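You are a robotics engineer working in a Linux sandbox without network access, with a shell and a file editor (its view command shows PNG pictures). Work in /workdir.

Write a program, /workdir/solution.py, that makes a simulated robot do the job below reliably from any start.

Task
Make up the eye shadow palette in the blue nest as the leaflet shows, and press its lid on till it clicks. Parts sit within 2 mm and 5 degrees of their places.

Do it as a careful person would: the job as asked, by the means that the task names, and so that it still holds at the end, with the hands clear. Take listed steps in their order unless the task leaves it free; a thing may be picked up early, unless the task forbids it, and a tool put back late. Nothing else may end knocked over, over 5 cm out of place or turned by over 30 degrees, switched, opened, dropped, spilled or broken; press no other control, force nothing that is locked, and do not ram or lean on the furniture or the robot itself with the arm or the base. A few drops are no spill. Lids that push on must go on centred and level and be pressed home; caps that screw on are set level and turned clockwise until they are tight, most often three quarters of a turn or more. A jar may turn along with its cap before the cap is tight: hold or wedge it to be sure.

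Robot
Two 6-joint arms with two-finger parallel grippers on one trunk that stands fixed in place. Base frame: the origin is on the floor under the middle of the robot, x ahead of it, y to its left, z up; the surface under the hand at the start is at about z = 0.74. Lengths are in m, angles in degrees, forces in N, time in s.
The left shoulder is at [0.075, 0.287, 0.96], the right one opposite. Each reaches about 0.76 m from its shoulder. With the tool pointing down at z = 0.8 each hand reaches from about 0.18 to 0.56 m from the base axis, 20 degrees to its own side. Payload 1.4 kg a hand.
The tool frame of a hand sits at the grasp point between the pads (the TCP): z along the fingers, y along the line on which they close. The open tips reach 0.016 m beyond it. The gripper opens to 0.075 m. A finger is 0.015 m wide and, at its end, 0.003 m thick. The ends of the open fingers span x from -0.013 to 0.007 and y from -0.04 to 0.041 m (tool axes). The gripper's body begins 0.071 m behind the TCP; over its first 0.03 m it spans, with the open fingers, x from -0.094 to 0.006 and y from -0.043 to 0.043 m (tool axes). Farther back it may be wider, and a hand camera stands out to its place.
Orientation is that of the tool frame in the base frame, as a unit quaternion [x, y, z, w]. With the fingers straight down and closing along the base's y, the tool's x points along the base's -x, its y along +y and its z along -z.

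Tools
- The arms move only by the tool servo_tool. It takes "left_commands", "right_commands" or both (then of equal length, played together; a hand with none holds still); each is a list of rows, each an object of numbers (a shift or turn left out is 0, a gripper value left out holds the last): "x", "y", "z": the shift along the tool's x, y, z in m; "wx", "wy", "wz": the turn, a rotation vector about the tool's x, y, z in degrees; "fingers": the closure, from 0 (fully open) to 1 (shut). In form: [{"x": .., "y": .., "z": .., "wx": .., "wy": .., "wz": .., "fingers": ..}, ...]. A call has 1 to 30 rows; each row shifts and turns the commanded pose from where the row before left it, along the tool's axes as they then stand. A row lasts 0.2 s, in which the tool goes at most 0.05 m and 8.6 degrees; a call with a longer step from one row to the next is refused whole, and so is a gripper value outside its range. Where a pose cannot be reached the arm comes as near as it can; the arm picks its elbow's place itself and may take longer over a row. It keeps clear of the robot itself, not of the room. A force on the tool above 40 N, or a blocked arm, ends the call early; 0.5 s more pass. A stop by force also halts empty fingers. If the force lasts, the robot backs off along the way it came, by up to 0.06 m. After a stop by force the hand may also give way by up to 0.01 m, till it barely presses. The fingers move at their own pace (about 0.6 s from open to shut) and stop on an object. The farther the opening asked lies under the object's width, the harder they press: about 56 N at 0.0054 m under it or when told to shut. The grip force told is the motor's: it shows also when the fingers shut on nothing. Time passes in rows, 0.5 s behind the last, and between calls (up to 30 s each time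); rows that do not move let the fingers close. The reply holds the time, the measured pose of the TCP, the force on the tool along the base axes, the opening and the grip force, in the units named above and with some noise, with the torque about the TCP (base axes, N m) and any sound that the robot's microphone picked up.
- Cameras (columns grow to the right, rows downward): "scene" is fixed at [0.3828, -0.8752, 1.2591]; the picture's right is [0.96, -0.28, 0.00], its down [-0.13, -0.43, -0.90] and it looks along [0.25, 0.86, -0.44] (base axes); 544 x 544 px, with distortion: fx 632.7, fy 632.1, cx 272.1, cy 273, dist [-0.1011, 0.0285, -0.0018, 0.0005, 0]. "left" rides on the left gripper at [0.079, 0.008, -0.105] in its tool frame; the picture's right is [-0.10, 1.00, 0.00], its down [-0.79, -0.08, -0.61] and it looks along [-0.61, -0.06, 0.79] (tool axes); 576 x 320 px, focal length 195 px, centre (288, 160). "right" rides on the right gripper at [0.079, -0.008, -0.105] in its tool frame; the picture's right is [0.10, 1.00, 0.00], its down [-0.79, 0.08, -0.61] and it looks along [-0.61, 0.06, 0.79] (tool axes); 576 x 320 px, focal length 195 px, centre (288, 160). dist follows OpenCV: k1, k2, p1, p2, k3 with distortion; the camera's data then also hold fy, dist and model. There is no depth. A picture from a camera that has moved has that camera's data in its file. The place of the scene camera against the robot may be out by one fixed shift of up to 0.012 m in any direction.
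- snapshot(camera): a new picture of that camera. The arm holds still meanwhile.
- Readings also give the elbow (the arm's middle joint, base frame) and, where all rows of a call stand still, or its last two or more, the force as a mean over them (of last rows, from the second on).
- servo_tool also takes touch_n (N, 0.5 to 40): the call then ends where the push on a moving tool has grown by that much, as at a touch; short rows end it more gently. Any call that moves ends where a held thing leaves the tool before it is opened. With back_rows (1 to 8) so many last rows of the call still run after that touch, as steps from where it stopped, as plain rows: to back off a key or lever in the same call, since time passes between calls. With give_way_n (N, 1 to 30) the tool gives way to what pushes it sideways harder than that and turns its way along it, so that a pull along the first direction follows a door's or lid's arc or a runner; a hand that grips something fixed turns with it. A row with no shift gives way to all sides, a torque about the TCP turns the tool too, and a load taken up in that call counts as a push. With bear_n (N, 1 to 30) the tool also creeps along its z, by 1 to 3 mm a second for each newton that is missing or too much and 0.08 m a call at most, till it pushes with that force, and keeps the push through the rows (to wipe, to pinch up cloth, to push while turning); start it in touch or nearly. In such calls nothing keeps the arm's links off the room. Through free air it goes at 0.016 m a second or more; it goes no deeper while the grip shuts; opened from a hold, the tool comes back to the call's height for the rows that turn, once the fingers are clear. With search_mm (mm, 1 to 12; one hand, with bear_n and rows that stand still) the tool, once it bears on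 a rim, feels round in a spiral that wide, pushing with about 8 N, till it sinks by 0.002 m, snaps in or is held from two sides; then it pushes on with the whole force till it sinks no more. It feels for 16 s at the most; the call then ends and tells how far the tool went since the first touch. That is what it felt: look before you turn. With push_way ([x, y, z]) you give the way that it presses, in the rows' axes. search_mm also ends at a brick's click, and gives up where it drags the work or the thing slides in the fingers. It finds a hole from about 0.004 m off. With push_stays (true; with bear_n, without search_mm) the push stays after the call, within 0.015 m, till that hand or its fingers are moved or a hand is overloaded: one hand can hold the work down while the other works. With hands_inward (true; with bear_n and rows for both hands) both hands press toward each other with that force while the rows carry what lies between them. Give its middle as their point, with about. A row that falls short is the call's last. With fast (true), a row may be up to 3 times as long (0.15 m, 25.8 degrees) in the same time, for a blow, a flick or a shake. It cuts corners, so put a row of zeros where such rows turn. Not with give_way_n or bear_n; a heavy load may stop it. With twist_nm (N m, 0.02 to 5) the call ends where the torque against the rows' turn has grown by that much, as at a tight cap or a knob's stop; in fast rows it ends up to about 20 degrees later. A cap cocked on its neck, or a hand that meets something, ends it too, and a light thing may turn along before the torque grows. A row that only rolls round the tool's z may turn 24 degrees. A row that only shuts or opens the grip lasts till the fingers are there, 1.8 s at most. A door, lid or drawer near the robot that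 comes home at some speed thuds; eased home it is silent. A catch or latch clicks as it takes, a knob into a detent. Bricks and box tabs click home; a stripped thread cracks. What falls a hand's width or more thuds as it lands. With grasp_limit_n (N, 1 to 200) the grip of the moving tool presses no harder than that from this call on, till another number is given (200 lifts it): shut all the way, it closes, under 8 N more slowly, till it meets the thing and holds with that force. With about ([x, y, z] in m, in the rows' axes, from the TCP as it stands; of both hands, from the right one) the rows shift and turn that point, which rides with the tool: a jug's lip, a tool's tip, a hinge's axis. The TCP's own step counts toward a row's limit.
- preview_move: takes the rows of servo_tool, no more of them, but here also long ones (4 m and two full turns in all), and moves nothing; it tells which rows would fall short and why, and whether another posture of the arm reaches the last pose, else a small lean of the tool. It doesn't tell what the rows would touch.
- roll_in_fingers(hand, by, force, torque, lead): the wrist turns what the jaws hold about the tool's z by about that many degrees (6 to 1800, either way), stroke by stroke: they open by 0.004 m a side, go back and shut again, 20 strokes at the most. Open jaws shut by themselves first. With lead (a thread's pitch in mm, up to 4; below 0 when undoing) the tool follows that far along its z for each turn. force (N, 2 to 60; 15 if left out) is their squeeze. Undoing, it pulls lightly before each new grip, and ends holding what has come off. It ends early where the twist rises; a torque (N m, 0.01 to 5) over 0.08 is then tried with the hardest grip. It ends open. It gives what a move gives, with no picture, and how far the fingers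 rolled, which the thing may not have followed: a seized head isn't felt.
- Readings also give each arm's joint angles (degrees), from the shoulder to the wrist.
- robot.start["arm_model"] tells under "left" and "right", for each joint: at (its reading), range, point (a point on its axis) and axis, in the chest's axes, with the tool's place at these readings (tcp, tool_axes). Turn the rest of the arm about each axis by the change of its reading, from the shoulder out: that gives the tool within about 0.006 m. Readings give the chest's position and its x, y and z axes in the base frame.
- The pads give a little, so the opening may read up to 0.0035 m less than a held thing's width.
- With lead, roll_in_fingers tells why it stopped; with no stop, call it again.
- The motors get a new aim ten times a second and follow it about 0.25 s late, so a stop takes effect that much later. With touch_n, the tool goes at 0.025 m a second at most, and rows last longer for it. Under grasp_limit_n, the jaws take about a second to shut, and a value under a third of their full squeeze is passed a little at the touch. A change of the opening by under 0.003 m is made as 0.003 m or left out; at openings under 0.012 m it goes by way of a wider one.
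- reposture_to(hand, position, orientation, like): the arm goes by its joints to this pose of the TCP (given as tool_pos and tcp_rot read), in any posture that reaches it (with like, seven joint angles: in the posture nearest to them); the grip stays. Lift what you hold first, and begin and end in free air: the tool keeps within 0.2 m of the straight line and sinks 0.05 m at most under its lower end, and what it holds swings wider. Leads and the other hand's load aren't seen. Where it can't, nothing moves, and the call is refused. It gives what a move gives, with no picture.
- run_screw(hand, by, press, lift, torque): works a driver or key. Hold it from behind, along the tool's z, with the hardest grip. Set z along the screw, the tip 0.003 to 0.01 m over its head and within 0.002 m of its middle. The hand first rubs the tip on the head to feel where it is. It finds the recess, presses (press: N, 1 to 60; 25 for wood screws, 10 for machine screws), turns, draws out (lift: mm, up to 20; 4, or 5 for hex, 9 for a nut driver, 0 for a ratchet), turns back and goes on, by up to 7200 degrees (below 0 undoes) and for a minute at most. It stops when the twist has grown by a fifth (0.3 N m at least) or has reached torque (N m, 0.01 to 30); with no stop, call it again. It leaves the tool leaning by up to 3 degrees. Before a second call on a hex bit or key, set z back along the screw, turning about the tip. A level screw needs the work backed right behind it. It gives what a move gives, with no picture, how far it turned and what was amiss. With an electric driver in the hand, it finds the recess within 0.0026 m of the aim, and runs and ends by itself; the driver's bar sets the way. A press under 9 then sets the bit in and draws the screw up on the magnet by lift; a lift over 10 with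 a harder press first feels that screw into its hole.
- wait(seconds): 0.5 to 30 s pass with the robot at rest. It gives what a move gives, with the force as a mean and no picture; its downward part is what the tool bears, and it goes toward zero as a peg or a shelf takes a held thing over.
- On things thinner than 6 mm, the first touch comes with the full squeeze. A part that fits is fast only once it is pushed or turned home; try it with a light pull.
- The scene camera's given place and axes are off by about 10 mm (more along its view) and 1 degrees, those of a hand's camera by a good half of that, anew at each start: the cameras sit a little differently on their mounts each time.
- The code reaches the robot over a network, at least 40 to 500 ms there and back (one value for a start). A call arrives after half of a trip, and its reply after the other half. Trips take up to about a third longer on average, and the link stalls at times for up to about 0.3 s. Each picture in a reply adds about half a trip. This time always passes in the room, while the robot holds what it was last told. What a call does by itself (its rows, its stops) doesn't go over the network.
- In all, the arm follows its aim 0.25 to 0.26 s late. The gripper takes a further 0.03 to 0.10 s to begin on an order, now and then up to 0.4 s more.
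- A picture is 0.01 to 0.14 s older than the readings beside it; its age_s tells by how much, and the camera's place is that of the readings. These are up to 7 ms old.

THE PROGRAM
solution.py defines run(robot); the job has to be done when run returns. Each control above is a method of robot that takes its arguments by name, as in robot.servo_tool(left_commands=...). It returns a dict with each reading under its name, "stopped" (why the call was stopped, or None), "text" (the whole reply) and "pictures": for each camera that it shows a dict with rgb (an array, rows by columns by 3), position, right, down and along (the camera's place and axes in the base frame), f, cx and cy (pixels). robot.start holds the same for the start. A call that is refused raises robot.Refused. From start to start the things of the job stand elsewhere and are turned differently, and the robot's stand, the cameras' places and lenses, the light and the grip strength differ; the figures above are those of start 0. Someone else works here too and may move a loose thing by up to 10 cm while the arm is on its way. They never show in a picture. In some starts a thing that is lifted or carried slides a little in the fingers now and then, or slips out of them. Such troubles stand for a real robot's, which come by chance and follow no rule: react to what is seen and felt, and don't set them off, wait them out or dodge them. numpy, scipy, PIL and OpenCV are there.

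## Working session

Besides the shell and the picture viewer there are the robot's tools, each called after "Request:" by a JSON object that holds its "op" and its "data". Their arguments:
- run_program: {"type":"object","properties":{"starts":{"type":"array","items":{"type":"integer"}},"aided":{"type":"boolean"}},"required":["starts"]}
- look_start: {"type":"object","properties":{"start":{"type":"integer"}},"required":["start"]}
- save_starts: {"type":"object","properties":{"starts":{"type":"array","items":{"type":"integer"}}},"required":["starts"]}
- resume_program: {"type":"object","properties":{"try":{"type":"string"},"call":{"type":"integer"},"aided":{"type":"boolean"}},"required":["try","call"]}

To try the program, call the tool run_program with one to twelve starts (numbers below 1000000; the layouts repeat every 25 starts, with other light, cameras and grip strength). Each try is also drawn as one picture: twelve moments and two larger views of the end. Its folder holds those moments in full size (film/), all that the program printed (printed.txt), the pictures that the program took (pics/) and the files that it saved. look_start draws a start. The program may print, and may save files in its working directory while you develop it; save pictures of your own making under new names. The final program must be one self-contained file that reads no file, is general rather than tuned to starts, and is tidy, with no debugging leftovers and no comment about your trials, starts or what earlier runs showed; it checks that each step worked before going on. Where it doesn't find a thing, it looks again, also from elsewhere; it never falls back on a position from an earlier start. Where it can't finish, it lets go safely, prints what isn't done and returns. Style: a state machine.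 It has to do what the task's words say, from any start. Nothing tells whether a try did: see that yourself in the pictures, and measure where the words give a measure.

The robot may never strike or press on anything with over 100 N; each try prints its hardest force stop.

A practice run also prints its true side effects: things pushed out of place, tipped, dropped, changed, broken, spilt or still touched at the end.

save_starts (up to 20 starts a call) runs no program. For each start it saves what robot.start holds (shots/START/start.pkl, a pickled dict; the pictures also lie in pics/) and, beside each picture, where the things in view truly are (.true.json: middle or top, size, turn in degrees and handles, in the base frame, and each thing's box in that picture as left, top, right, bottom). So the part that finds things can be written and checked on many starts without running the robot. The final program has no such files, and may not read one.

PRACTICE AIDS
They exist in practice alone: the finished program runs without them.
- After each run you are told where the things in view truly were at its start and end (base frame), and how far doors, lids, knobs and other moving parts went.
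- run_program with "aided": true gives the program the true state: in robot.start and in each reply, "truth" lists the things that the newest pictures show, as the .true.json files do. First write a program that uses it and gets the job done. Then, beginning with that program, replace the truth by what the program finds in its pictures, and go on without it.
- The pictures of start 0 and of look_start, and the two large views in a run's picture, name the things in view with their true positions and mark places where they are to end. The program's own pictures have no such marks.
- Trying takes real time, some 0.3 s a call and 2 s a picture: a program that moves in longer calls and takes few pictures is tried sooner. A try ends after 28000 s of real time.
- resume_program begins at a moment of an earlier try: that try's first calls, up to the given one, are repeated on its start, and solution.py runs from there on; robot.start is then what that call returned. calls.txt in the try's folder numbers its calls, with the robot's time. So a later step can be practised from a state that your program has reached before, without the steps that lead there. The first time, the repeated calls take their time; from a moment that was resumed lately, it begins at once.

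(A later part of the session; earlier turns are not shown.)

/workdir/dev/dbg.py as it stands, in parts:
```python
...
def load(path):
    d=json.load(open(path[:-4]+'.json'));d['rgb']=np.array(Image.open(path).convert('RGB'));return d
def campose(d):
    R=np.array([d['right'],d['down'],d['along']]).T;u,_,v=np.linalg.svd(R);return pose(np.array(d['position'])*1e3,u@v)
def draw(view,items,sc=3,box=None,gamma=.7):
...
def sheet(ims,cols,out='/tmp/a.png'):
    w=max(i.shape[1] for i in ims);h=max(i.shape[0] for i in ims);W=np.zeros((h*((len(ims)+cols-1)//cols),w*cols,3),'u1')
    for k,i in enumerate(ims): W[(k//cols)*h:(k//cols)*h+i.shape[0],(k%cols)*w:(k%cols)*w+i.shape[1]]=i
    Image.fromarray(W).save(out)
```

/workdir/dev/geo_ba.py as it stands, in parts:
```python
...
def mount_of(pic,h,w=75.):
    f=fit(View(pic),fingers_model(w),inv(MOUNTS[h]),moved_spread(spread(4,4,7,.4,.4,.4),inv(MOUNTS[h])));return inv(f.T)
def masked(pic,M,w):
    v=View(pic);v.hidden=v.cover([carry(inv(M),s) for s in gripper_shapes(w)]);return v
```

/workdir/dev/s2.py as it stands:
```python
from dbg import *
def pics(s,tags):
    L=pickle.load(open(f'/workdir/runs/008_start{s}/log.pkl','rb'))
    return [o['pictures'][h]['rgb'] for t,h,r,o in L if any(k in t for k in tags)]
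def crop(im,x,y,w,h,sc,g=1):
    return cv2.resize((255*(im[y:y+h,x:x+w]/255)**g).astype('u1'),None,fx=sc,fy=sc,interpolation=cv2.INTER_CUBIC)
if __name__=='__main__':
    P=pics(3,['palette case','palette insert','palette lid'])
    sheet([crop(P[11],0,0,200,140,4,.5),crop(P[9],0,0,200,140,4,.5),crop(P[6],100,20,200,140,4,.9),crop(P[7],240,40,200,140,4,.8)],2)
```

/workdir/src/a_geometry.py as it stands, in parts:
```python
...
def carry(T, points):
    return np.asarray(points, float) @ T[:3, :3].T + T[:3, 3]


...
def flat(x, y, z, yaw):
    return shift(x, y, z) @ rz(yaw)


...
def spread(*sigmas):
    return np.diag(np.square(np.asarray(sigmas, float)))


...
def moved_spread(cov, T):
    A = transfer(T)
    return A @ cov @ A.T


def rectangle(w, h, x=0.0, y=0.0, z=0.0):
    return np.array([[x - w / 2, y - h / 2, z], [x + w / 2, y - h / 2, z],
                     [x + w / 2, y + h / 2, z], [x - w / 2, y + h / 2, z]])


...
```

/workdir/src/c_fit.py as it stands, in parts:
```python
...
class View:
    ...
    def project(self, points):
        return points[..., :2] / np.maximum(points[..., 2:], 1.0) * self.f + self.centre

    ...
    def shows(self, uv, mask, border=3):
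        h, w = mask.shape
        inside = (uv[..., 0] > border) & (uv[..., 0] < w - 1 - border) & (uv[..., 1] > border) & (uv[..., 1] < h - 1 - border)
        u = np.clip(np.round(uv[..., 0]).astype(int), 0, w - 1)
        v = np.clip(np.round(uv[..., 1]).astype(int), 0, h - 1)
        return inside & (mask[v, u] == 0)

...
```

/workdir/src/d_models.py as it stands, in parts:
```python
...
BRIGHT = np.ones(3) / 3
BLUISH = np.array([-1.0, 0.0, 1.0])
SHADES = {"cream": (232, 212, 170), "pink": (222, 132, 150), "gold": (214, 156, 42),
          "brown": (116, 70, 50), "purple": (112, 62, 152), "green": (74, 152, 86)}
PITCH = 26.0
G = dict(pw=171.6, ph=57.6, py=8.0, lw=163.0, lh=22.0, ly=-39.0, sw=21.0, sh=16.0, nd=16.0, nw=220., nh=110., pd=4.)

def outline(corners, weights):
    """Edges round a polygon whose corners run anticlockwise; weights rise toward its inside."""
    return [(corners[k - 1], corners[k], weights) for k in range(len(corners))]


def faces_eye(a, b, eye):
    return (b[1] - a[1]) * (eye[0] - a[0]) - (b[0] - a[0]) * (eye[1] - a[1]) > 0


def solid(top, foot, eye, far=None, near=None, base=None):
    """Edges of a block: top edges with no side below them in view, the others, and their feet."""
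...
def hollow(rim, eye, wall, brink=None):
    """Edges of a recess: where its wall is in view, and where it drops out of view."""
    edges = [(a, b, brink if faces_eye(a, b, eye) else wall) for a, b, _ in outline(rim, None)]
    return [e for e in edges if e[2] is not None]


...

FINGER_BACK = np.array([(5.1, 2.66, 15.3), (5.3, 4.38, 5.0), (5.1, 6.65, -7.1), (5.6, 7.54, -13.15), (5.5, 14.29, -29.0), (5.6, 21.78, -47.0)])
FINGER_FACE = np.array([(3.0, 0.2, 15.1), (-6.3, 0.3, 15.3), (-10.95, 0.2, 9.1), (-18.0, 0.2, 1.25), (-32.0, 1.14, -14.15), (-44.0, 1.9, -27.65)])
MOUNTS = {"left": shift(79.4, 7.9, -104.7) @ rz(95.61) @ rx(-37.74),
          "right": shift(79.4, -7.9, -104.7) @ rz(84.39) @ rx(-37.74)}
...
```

View /tmp/a.png

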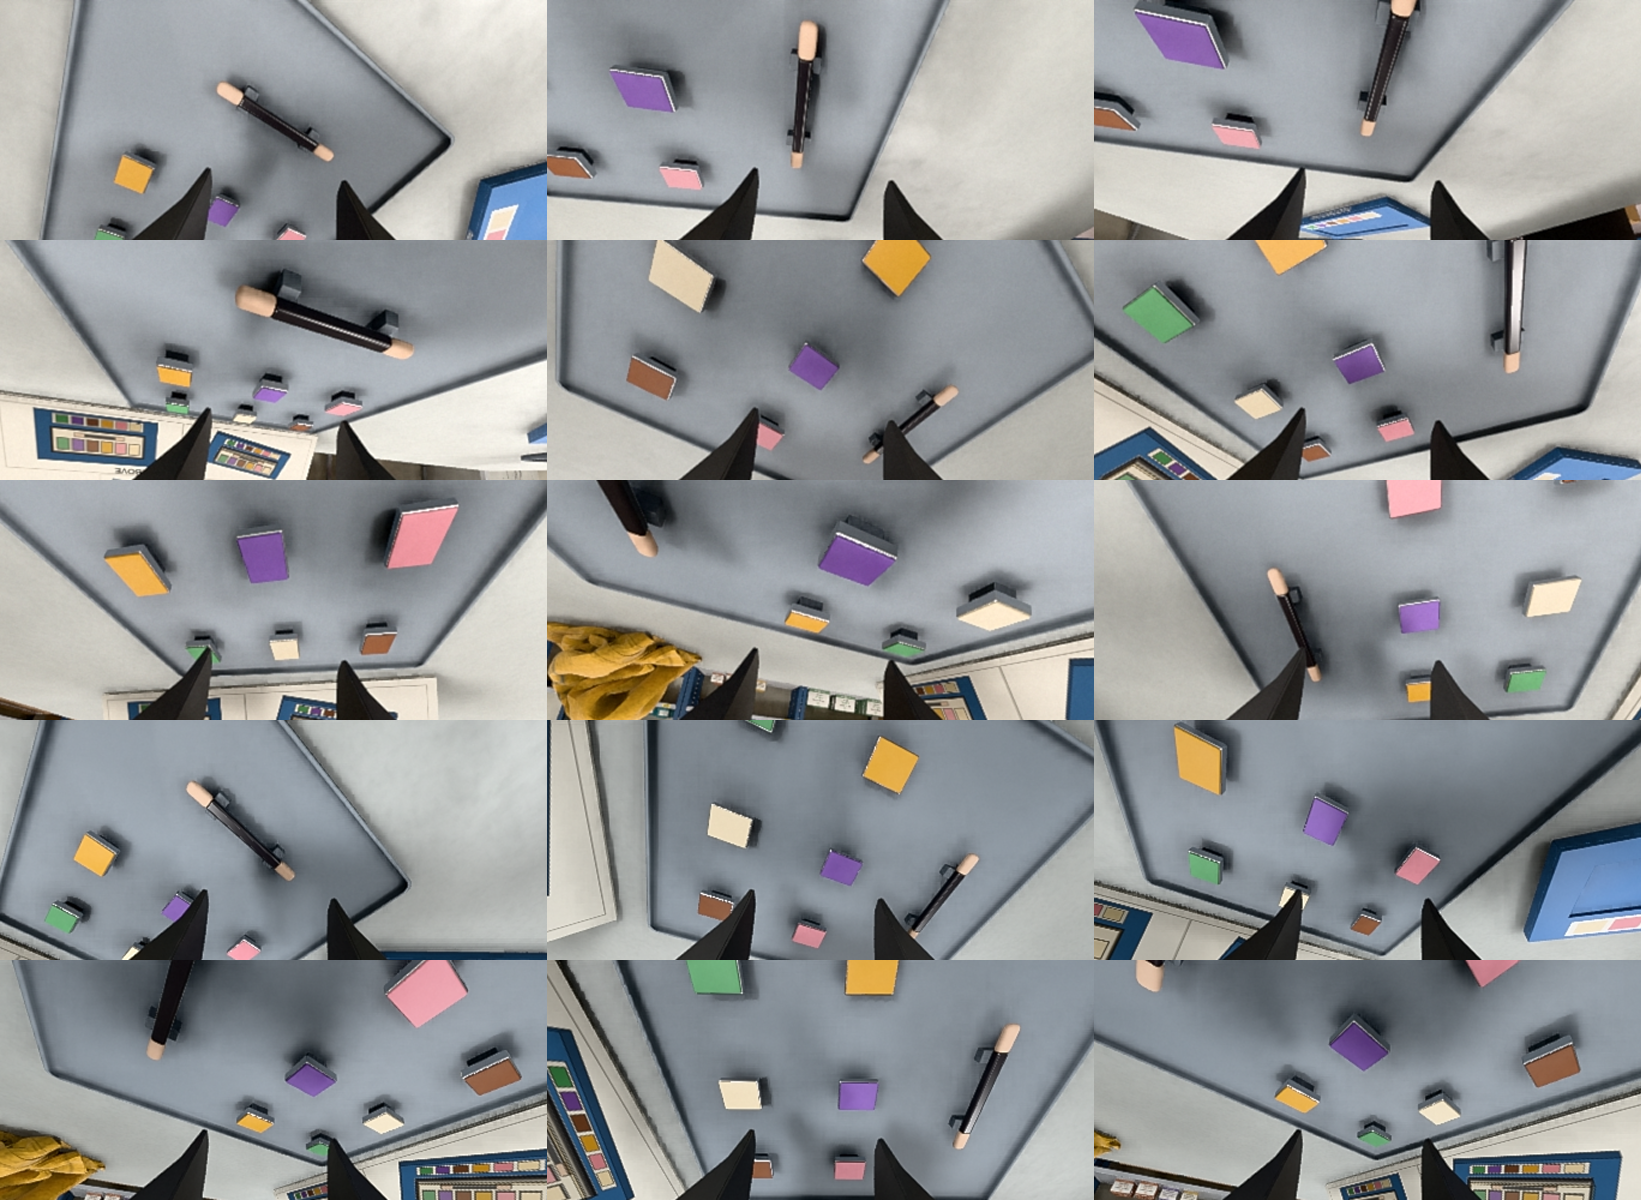

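```bash
cd /workdir/dev && python - <<'E'
from s2 import *
P=pics(3,['applicator','second'])+pics(9,['applicator','second'])
sheet([crop(P[3],245,15,170,95,5,.6),crop(P[1],190,5,170,145,3.3,.6),crop(P[7],260,20,200,110,4,.8),crop(P[2],80,0,170,95,5,.8),crop(P[5],330,0,170,120,4,.6),crop(P[12],200,40,170,110,4,.6)],2)
E
```

```text
(no output)
```

View /tmp/a.png

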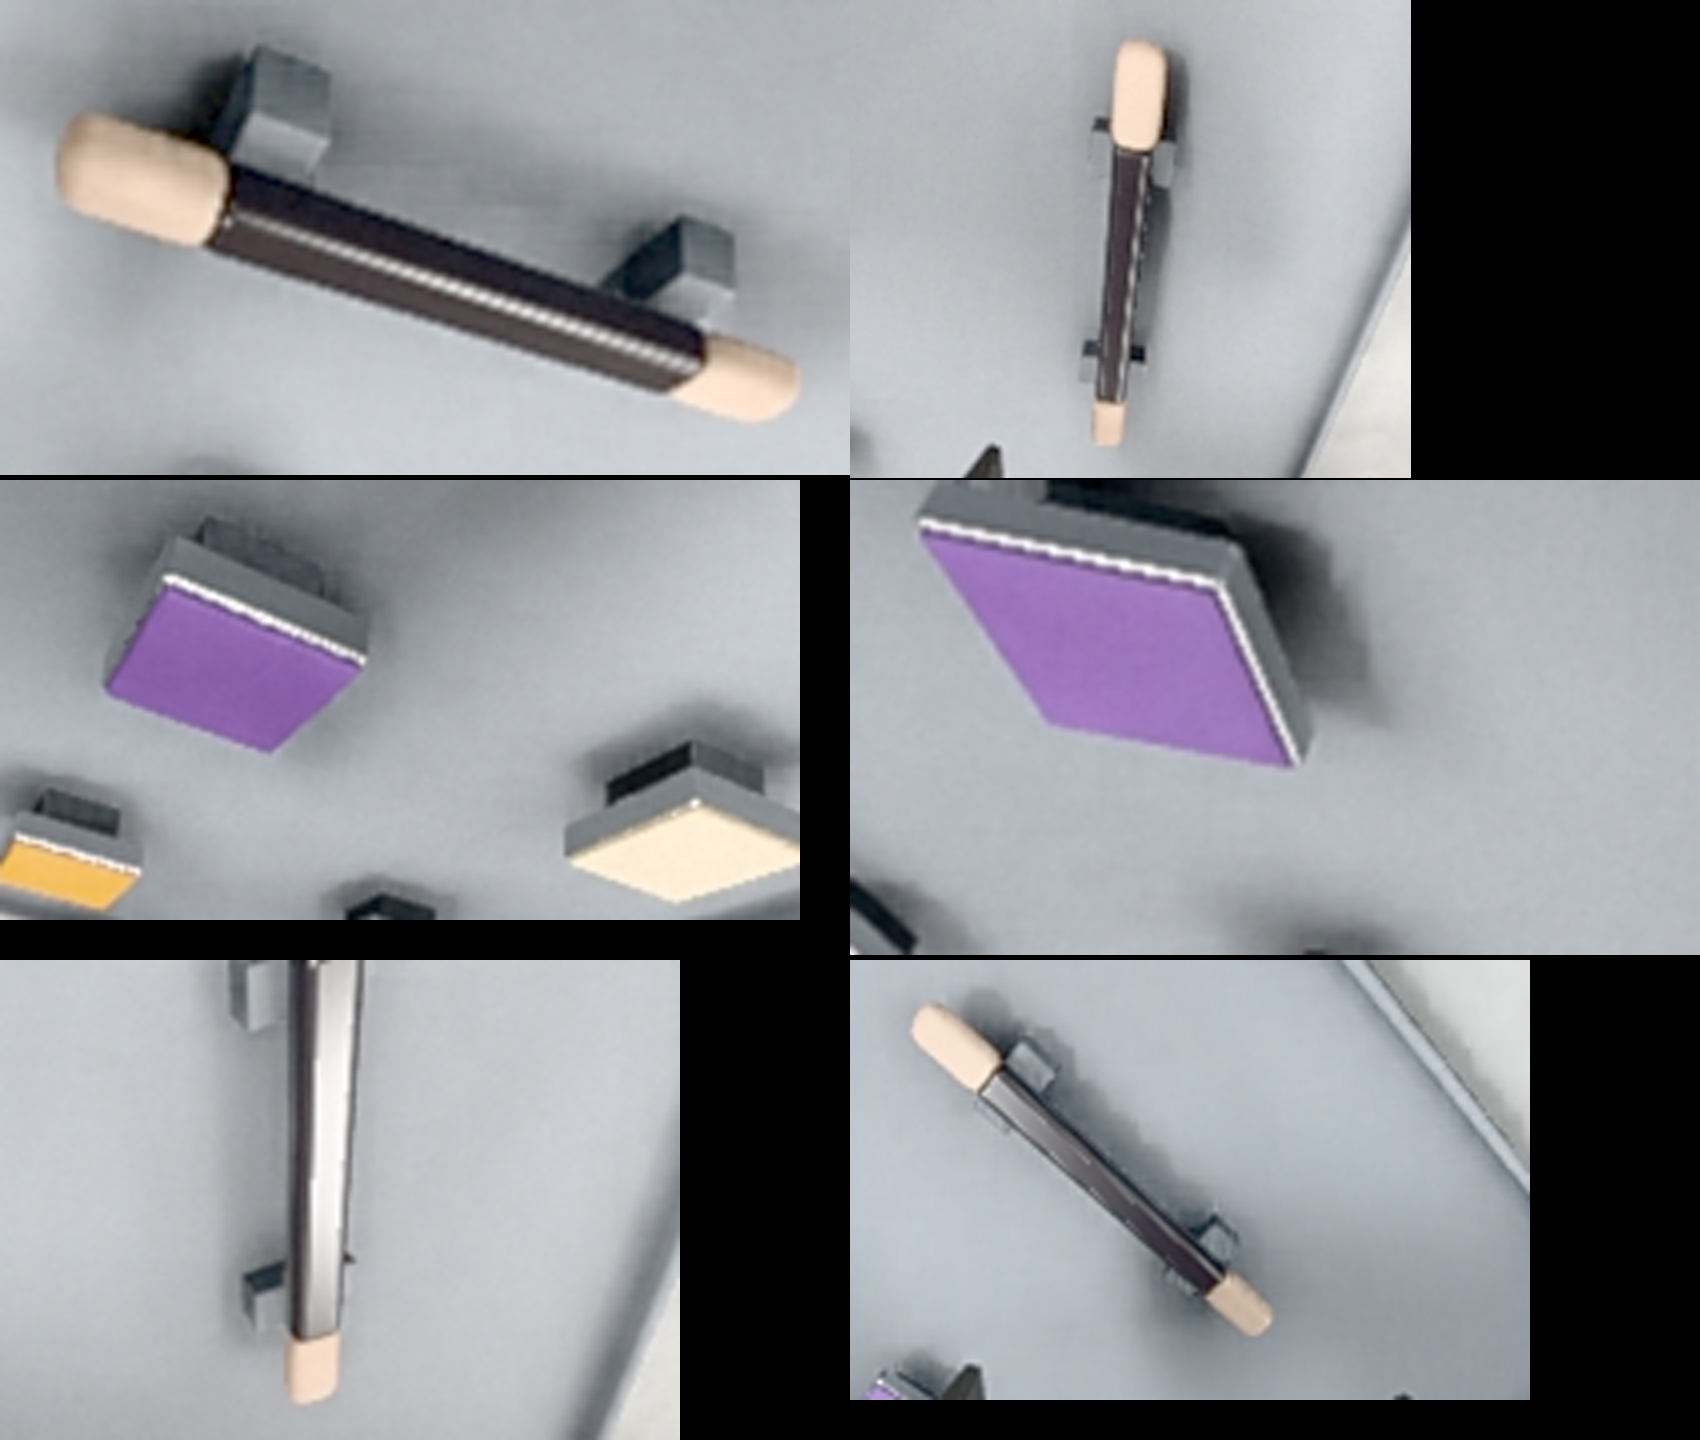

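```bash
cd /workdir && python - <<'E'
s=open('src/d_models.py').read()
a=s.index("G = dict(");b=s.index("\n",a)
s=s[:a]+'''G = dict(pw=171.7, ph=57.7, py=7.9, lw=162.8, lh=21.45, ly=-38.7, sw=20.8, sh=15.85, nd=14.5, nw=220., nh=110., pd=4.,
         iw=163., ih=49., ww=22.4, wh=27.4, wy=7., wd=4.5, gw=92., gh=9.4, gy=-15.7, gd=4.5, pitch=26.,
         cw=170., ch=56., cd=10., cr=2.5, cf=8.,
         fw=170., fh=56., fb=3.5,
         qw=19.6, qh=24.6, qd=.7, aw=60., ah=7., ad=7., tw=89., th=8.)'''+s[b:]
a=s.index("FINGER_BACK =")
s=s[:a]+'''def case_model(eye):
    w, h, r = G['cw'], G['ch'], G['cr']
    edges = solid(rectangle(w, h), rectangle(w, h, z=-G['cd']), eye, -BRIGHT / 25, None, -BRIGHT / 25)
    return edges + hollow(rectangle(w - 2 * r, h - 2 * r, z=-G['cf']), eye, BRIGHT / 12)


def insert_model(eye):
    edges = outline(rectangle(G['iw'], G['ih']), BRIGHT / 25)
    recesses = [(G['ww'], G['wh'], (k - 2.5) * G['pitch'], G['wy']) for k in range(6)] + [(G['gw'], G['gh'], 0, G['gy'])]
    for recess in recesses:
        edges += hollow(rectangle(*recess), eye, -BRIGHT / 20)
    if G.get('floors'):
        for recess in recesses[:6]:
            edges += hollow(rectangle(*recess, z=-G['wd']), eye, BRIGHT / 20)
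        edges += hollow(rectangle(*recesses[6], z=-G['gd']), eye, BRIGHT / 20)
    return edges


def lid_model(eye):
    w, h, b = G['fw'], G['fh'], G['fb']
    return outline(rectangle(w, h), -BLUISH / 30) + outline(rectangle(w - 2 * b, h - 2 * b), BLUISH / 30)


def pan_model(shade):
    tint = np.array(SHADES[shade], float) - np.mean(SHADES[shade])
    weights = 3 * tint / (tint @ tint)
    return lambda eye: solid(rectangle(G['qw'], G['qh']), rectangle(G['qw'], G['qh'], z=-G['qd']), eye, weights, None, weights)


def applicator_model(eye):
    def sides(x0, x1, width, weights):
        edges = []
        for a, b in (((x0, -width / 2), (x1, -width / 2)), ((x1, width / 2), (x0, width / 2))):
            z = -G['ad'] + G.get('ab', .8) if faces_eye(a, b, eye) else -G.get('ab', .8)
            edges.append(((*a, z), (*b, z), weights))
        return edges

    bar, tip = G['aw'] / 2, G['tw'] / 2
    edges = sides(-bar, bar, G['ah'], -BRIGHT / 25)
    edges += sides(bar + 1, tip - 3, G['th'], -BLUISH / 25) + sides(3 - tip, -bar - 1, G['th'], -BLUISH / 25)
    for end in (1, -1):
        near = end * eye[0] > tip
        z = -G.get('an', 5.) if near else -G.get('af', 1.5)
        edges.append(((end * tip, -end * 2.6, z), (end * tip, end * 2.6, z), -BLUISH / 25))
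        edges.append(((end * bar, end * 3, -.3), (end * bar, -end * 3, -.3), -BLUISH / 25))
    return edges


'''+s[a:]
open('src/d_models.py','w').write(s)
E
cd dev && cat > m1.py <<'E'
from geo_ba import *
ORDER=['brown','cream','green','pink','purple','gold']
def truth_things(L):
    out={};pans={}
    for t,h,r,o in L:
        for t in o.get('truth',[]):
            if 'yaw' not in t: continue
            P=flat(t['centre'][0]*1e3,t['centre'][1]*1e3,t['foot_top_z'][1]*1e3,t['yaw'])
            if 'pan' in t['name']: pans[tuple(t['centre'])]=P
            else: out[t['name'].split()[-1] if 'tray' not in t['name'] else t['name'].split()[0]]=P
    for P in pans.values():
        x,y=(inv(out['second'])@P)[:2,3];out[ORDER[(0 if y>40 else 3)+int(round(x/68))+1]]=P
    return out
MODELS=dict(case=case_model,insert=insert_model,lid=lid_model,applicator=applicator_model,nest=nest_model,**{k:pan_model(k) for k in SHADES})
def collect():
  OBS=[]
  for s in(3,9,17):
    L=pickle.load(open(f'/workdir/runs/008_start{s}/log.pkl','rb'));W=truth_things(L);M={};gain={}
    for k,(tag,h,r,o) in enumerate(L):
        d=o['pictures'][h]
        if tag=='finger':
            if h not in M:
                M[h]=mount_of(d,h)
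            continue
        if tag=='survey':
            p=d['rgb'][:200].reshape(-1,3).astype(float);p=p[p.sum(1)>np.percentile(p.sum(1),50)];g=np.median(p,0);gain[h]=g.mean()/g;print(s,h,g);continue
        tool=campose(d)@inv(MOUNTS[h]);v=masked(d,M[h],75);v.rgb=v.rgb*gain[h].astype('f');C=tool@M[h]
        names=['insert','case','lid'] if h=='left' else ['purple','applicator','gold','pink','cream','green','brown']
        # rough camera correction from all things together
        ref=W[names[0]]
        def both(eye):
            E=[]
            for n in names:
                A=inv(ref)@W[n];E+=[(carry(A,a),carry(A,b),w) for a,b,w in MODELS[n](carry(inv(A),eye))]
            return E
        g=inv(C)@ref;f=fit(v,both,g,moved_spread(spread(7,7,7,3,3,3),M[h]@g));C=ref@inv(f.T)
        for n in names:
            g=inv(C)@W[n];uv=v.project(g[:3,3])
            if not v.shows(uv,v.hidden*0,15) or g[2,3]>230 : continue
            ff=fit(v,MODELS[n],g,spread(2,2,2,1.5,1.5,1.5))
            OBS.append(dict(s=s,k=k,n=n,v=v,T=ff.T,f=ff,C=C,W=W[n],all=f.share))
  return OBS
if __name__=='__main__':
    OBS=collect();pickle.dump([{k:v for k,v in o.items() if k!='f'}|dict(share=o['f'].share,count=o['f'].count) for o in OBS],open('/tmp/obs.pkl','wb'))
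    for n in MODELS: print(n,[f"{o['f'].share:.2f}" for o in OBS if o['n']==n])
    ims=[]
    for s,k in[(3,12),(3,16),(9,13),(9,21),(17,14),(17,20)]:
        oo=[o for o in OBS if o['s']==s and o['k']==k];ims.append(draw(oo[0]['v'],[(MODELS[o['n']],o['T'],None) for o in oo],2,(80,0,420,230)))
    sheet(ims,2)
E
python m1.py
```

```text
3 left [171. 161. 151.]
3 right [199. 196. 188.]
9 left [201. 205. 193.]
9 right [185. 188. 185.]
17 left [193. 194. 189.]
17 right [207. 200. 188.]Traceback (most recent call last):
  File "/workdir/dev/m1.py", line 44, in <module>
    OBS=collect();pickle.dump([{k:v for k,v in o.items() if k!='f'}|dict(share=o['f'].share,count=o['f'].count) for o in OBS],open('/tmp/obs.pkl','wb'))
  File "/workdir/dev/m1.py", line 30, in collect
    ref=W[names[0]]
        ~^^^^^^^^^^
KeyError: 'purple'
```

View /tmp/a.png

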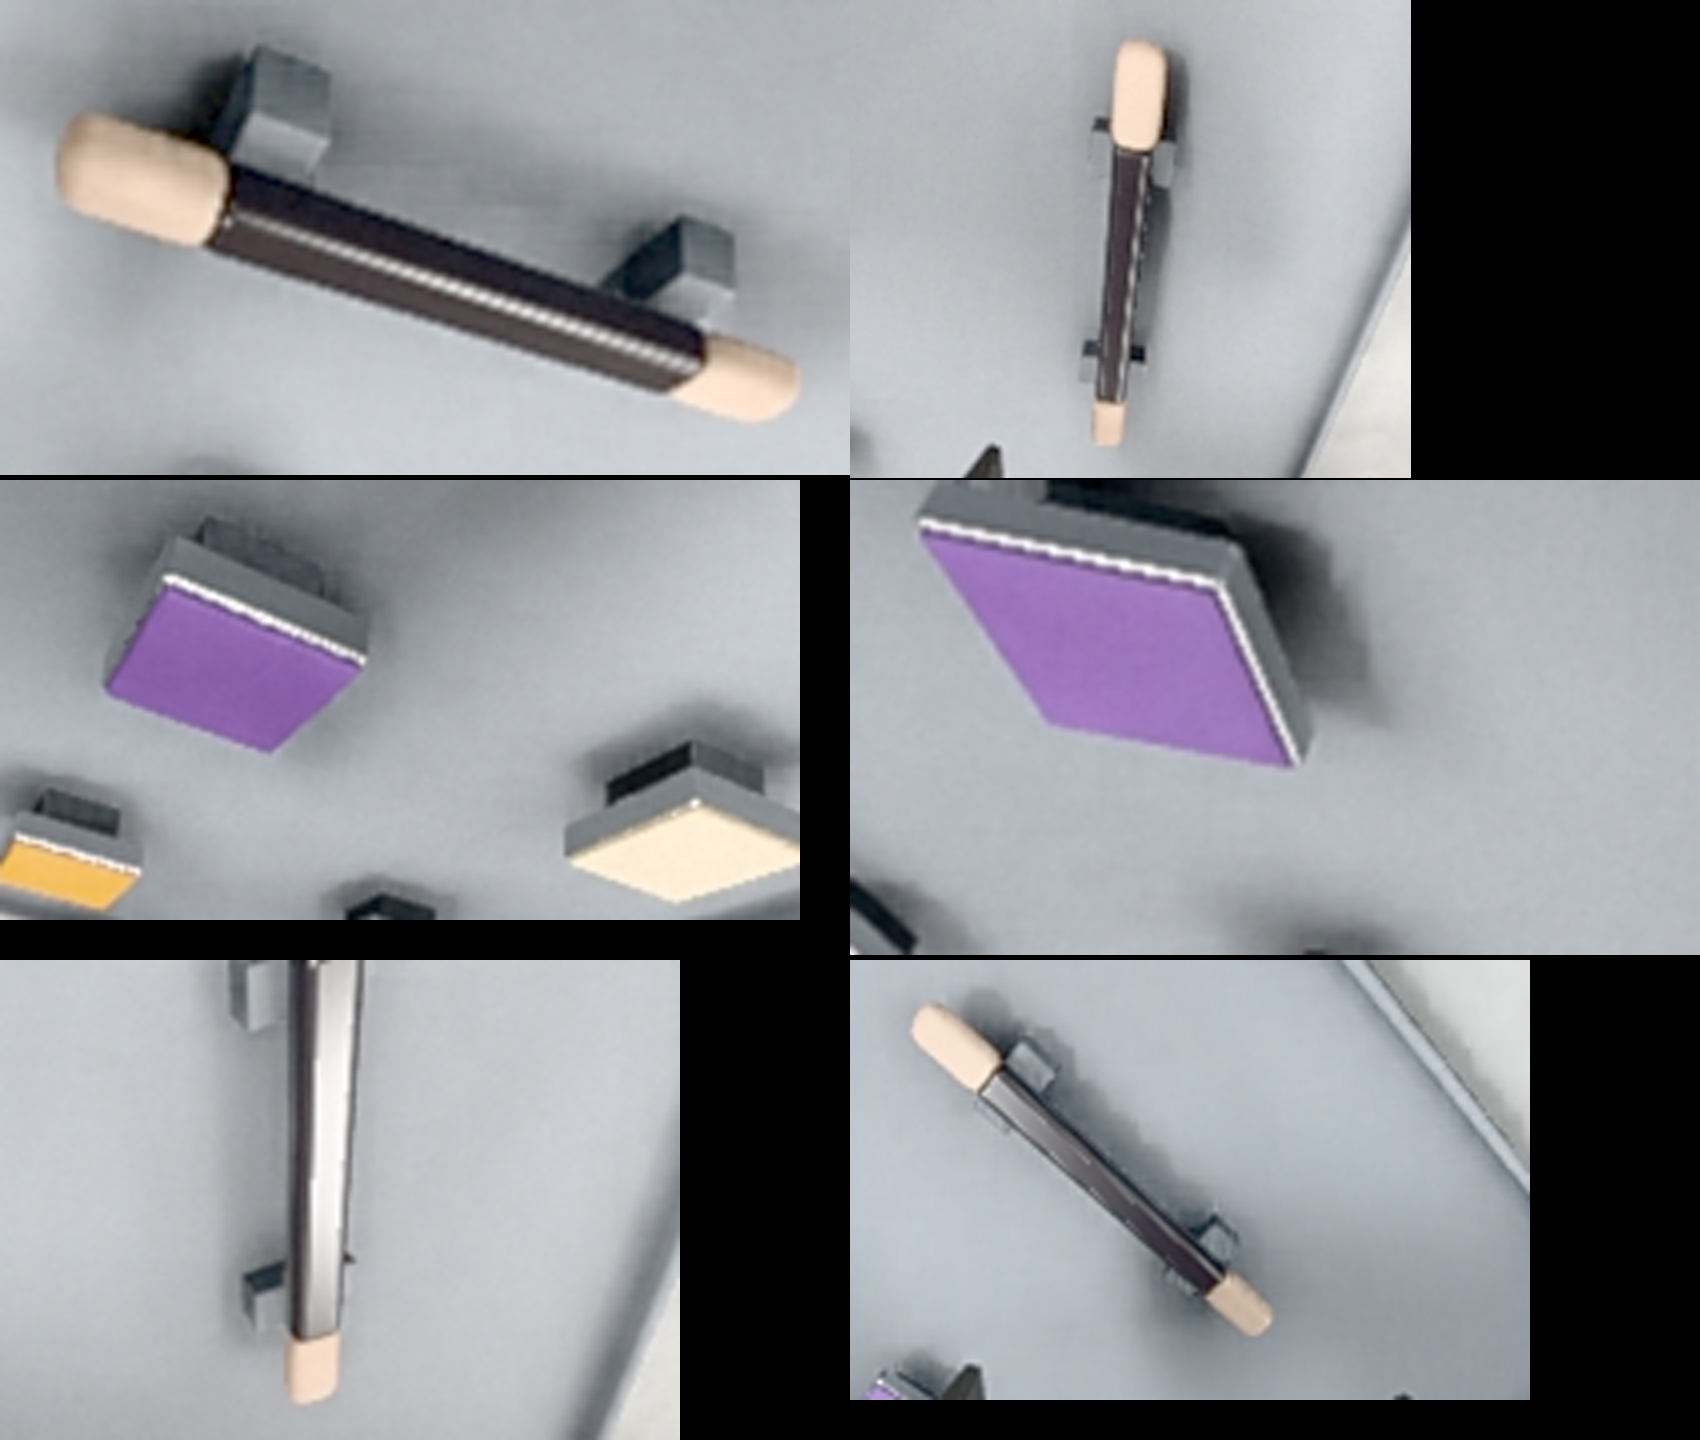

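```bash
cd /workdir/dev && python - <<'E'
from dbg import *
for s in(3,9,17):
    L=pickle.load(open(f'/workdir/runs/008_start{s}/log.pkl','rb'));seen={}
    for k,(t,h,r,o) in enumerate(L):
        for t in o['truth']:
            key=(t['name'],tuple(t['centre']),t.get('yaw'),t.get('tilt'))
            seen.setdefault(key,[]).append(k)
    print(s)
    for k,v in sorted(seen.items(),key=str): print('  ',k,v[0],v[-1])
E
```

```text
3
   ('eye shadow pan', (0.533, -0.4, 0.756), -93.0, 0) 0 35
   ('eye shadow pan', (0.536, -0.332, 0.756), -93.0, 0) 0 35
   ('eye shadow pan', (0.54, -0.264, 0.756), -93.0, 0) 0 35
   ('eye shadow pan', (0.613, -0.403, 0.756), -93.0, 0) 0 35
   ('eye shadow pan', (0.616, -0.336, 0.756), -93.0, 0) 0 35
   ('eye shadow pan', (0.619, -0.268, 0.756), -93.0, 0) 0 35
   ('first palette tray', (0.496, 0.3, 0.75), -70.0, 0) 0 35
   ('first tester stand tray', (0.46, -0.626, 0.551), -90.0, 0) 24 35
   ('lipstick tester', (0.56, -0.7, 0.588), -90.0, 0) 30 35
   ('palette case', (0.413, 0.27, 0.757), -70.0, 0) 0 35
   ('palette insert', (0.496, 0.3, 0.757), -70.0, 0) 0 35
   ('palette leaflet', (0.808, -0.404, 0.873), -90.0, 0) 11 35
   ('palette lid', (0.579, 0.331, 0.757), -70.0, 0) 0 35
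   ('palette nest', (0.439, -0.026, 0.748), 49.0, 0) 0 35
   ('second palette tray', (0.531, -0.332, 0.746), -93.0, 0) 0 35
   ('shadow applicator', (0.451, -0.328, 0.756), -93.0, 0) 0 35
   ('yellow t-shirt', (0.31, -0.686, 0.775), None, None) 0 33
9
   ('eye shadow pan', (0.544, -0.427, 0.756), -93.0, 0) 0 35
   ('eye shadow pan', (0.548, -0.36, 0.756), -93.0, 0) 0 35
   ('eye shadow pan', (0.552, -0.292, 0.756), -93.0, 0) 0 35
   ('eye shadow pan', (0.624, -0.432, 0.756), -93.0, 0) 0 35
   ('eye shadow pan', (0.628, -0.364, 0.756), -93.0, 0) 0 35
   ('eye shadow pan', (0.632, -0.296, 0.756), -93.0, 0) 0 35
   ('first palette tray', (0.492, 0.22, 0.75), -74.0, 0) 0 35
   ('gift box', (0.19, 0.69, 0.885), 0.0, 0) 0 4
   ('palette case', (0.407, 0.196, 0.757), -74.0, 0) 0 35
   ('palette insert', (0.492, 0.22, 0.757), -74.0, 0) 0 35
   ('palette leaflet', (0.81, -0.459, 0.873), -92.0, 0) 11 35
   ('palette lid', (0.577, 0.244, 0.757), -74.0, 0) 0 35
   ('palette nest', (0.472, -0.095, 0.748), 131.0, 0) 0 35
   ('second palette tray', (0.543, -0.359, 0.746), -93.0, 0) 0 35
   ('shadow applicator', (0.463, -0.354, 0.756), -93.0, 0) 0 35
   ('yellow t-shirt', (0.31, -0.736, 0.775), None, None) 0 34
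17
   ('eye shadow pan', (0.542, -0.214, 0.756), -88.0, 0) 0 35
   ('eye shadow pan', (0.544, -0.282, 0.756), -88.0, 0) 0 35
   ('eye shadow pan', (0.546, -0.35, 0.756), -88.0, 0) 0 35
   ('eye shadow pan', (0.622, -0.211, 0.756), -88.0, 0) 0 35
   ('eye shadow pan', (0.624, -0.279, 0.756), -88.0, 0) 0 35
   ('eye shadow pan', (0.626, -0.347, 0.756), -88.0, 0) 0 35
   ('first palette tray', (0.497, 0.38, 0.75), -74.0, 0) 0 35
   ('palette case', (0.413, 0.355, 0.757), -74.0, 0) 0 35
   ('palette insert', (0.497, 0.38, 0.757), -74.0, 0) 0 35
   ('palette leaflet', (0.807, -0.27, 0.873), -91.0, 0) 11 35
   ('palette lid', (0.582, 0.405, 0.757), -74.0, 0) 0 35
   ('palette nest', (0.444, 0.046, 0.748), -25.0, 0) 0 35
   ('second palette tray', (0.539, -0.282, 0.746), -88.0, 0) 0 35
   ('second soap mould tray', (0.765, -0.526, 0.554), -90.0, 0) 28 35
   ('shadow applicator', (0.459, -0.284, 0.756), -88.0, 0) 0 35
   ('yellow t-shirt', (0.31, -0.586, 0.775), None, None) 0 35
```

```bash
cd /workdir/dev && sed -i "s/if 'yaw' not in t: continue/if 'yaw' not in t or not ('palette' in t['name'] or 'shadow' in t['name']): continue/" m1.py && python m1.py
```

```text
3 left [171. 161. 151.]
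3 right [199. 196. 188.]
9 left [201. 205. 193.]
9 right [185. 188. 185.]
17 left [193. 194. 189.]
17 right [207. 200. 188.]
case ['0.62', '0.79', '0.75', '0.65', '0.70', '0.63', '0.59', '0.68', '0.88', '0.71', '0.71', '0.67', '0.64', '0.83', '0.69', '0.55', '0.69', '0.68', '0.57', '0.50']
insert ['1.00', '1.00', '1.00', '0.97', '0.97', '1.00', '1.00', '1.00', '0.99', '1.00', '1.00', '1.00', '1.00', '1.00', '1.00', '0.93', '0.93', '1.00', '1.00', '1.00', '1.00', '1.00', '0.99', '0.97', '1.00', '0.95', '1.00', '1.00', '1.00', '1.00']
lid ['0.91', '1.00', '0.64', '0.75', '1.00', '0.89', '0.84', '0.90', '0.49', '0.90', '0.90', '0.80', '0.83', '1.00', '0.95', '0.91', '0.81', '0.60', '0.23', '0.98', '0.95', '0.73', '0.89', '0.82', '0.84', '0.95', '0.99']
applicator ['0.93', '0.81', '0.92', '0.84', '0.50', '0.89', '0.56', '0.55', '0.91', '0.85', '0.87', '0.65', '0.59', '0.83', '0.97', '0.82', '0.56', '0.94', '0.91', '0.57', '0.56', '0.51', '0.70', '0.79']
nest []
cream ['0.00', '1.00', '1.00', '0.81', '0.96', '0.89', '0.77', '1.00', '0.88', '0.00', '0.98', '1.00', '0.86', '1.00', '1.00', '1.00', '1.00', '1.00', '1.00', '0.67', '0.90', '1.00', '0.98', '0.81', '0.89', '0.75', '1.00', '0.92']
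pink ['1.00', '1.00', '1.00', '1.00', '1.00', '1.00', '1.00', '1.00', '1.00', '1.00', '1.00', '1.00', '1.00', '1.00', '1.00', '1.00', '1.00', '0.79', '1.00', '1.00', '1.00', '1.00', '1.00', '1.00', '1.00', '1.00', '1.00']
gold ['1.00', '1.00', '1.00', '1.00', '1.00', '1.00', '1.00', '1.00', '1.00', '0.00', '1.00', '1.00', '1.00', '1.00', '1.00', '1.00', '1.00', '1.00', '1.00', '1.00', '1.00', '1.00', '1.00', '1.00', '1.00', '1.00']
brown ['1.00', '1.00', '1.00', '1.00', '1.00', '1.00', '1.00', '1.00', '1.00', '1.00', '1.00', '1.00', '1.00', '1.00', '1.00', '1.00', '1.00', '1.00', '1.00', '1.00', '1.00', '1.00', '1.00', '1.00']
purple ['1.00', '1.00', '1.00', '1.00', '1.00', '1.00', '1.00', '1.00', '1.00', '1.00', '1.00', '1.00', '1.00', '1.00', '1.00', '1.00', '1.00', '1.00', '1.00', '1.00', '1.00', '1.00', '1.00', '1.00', '1.00', '1.00', '1.00', '1.00', '1.00', '1.00', '1.00', '1.00', '1.00', '1.00', '0.97', '1.00']
green ['1.00', '1.00', '1.00', '1.00', '1.00', '1.00', '1.00', '1.00', '1.00', '1.00', '1.00', '1.00', '1.00', '1.00', '1.00', '1.00', '1.00', '1.00', '1.00', '1.00', '1.00', '1.00', '1.00']
```

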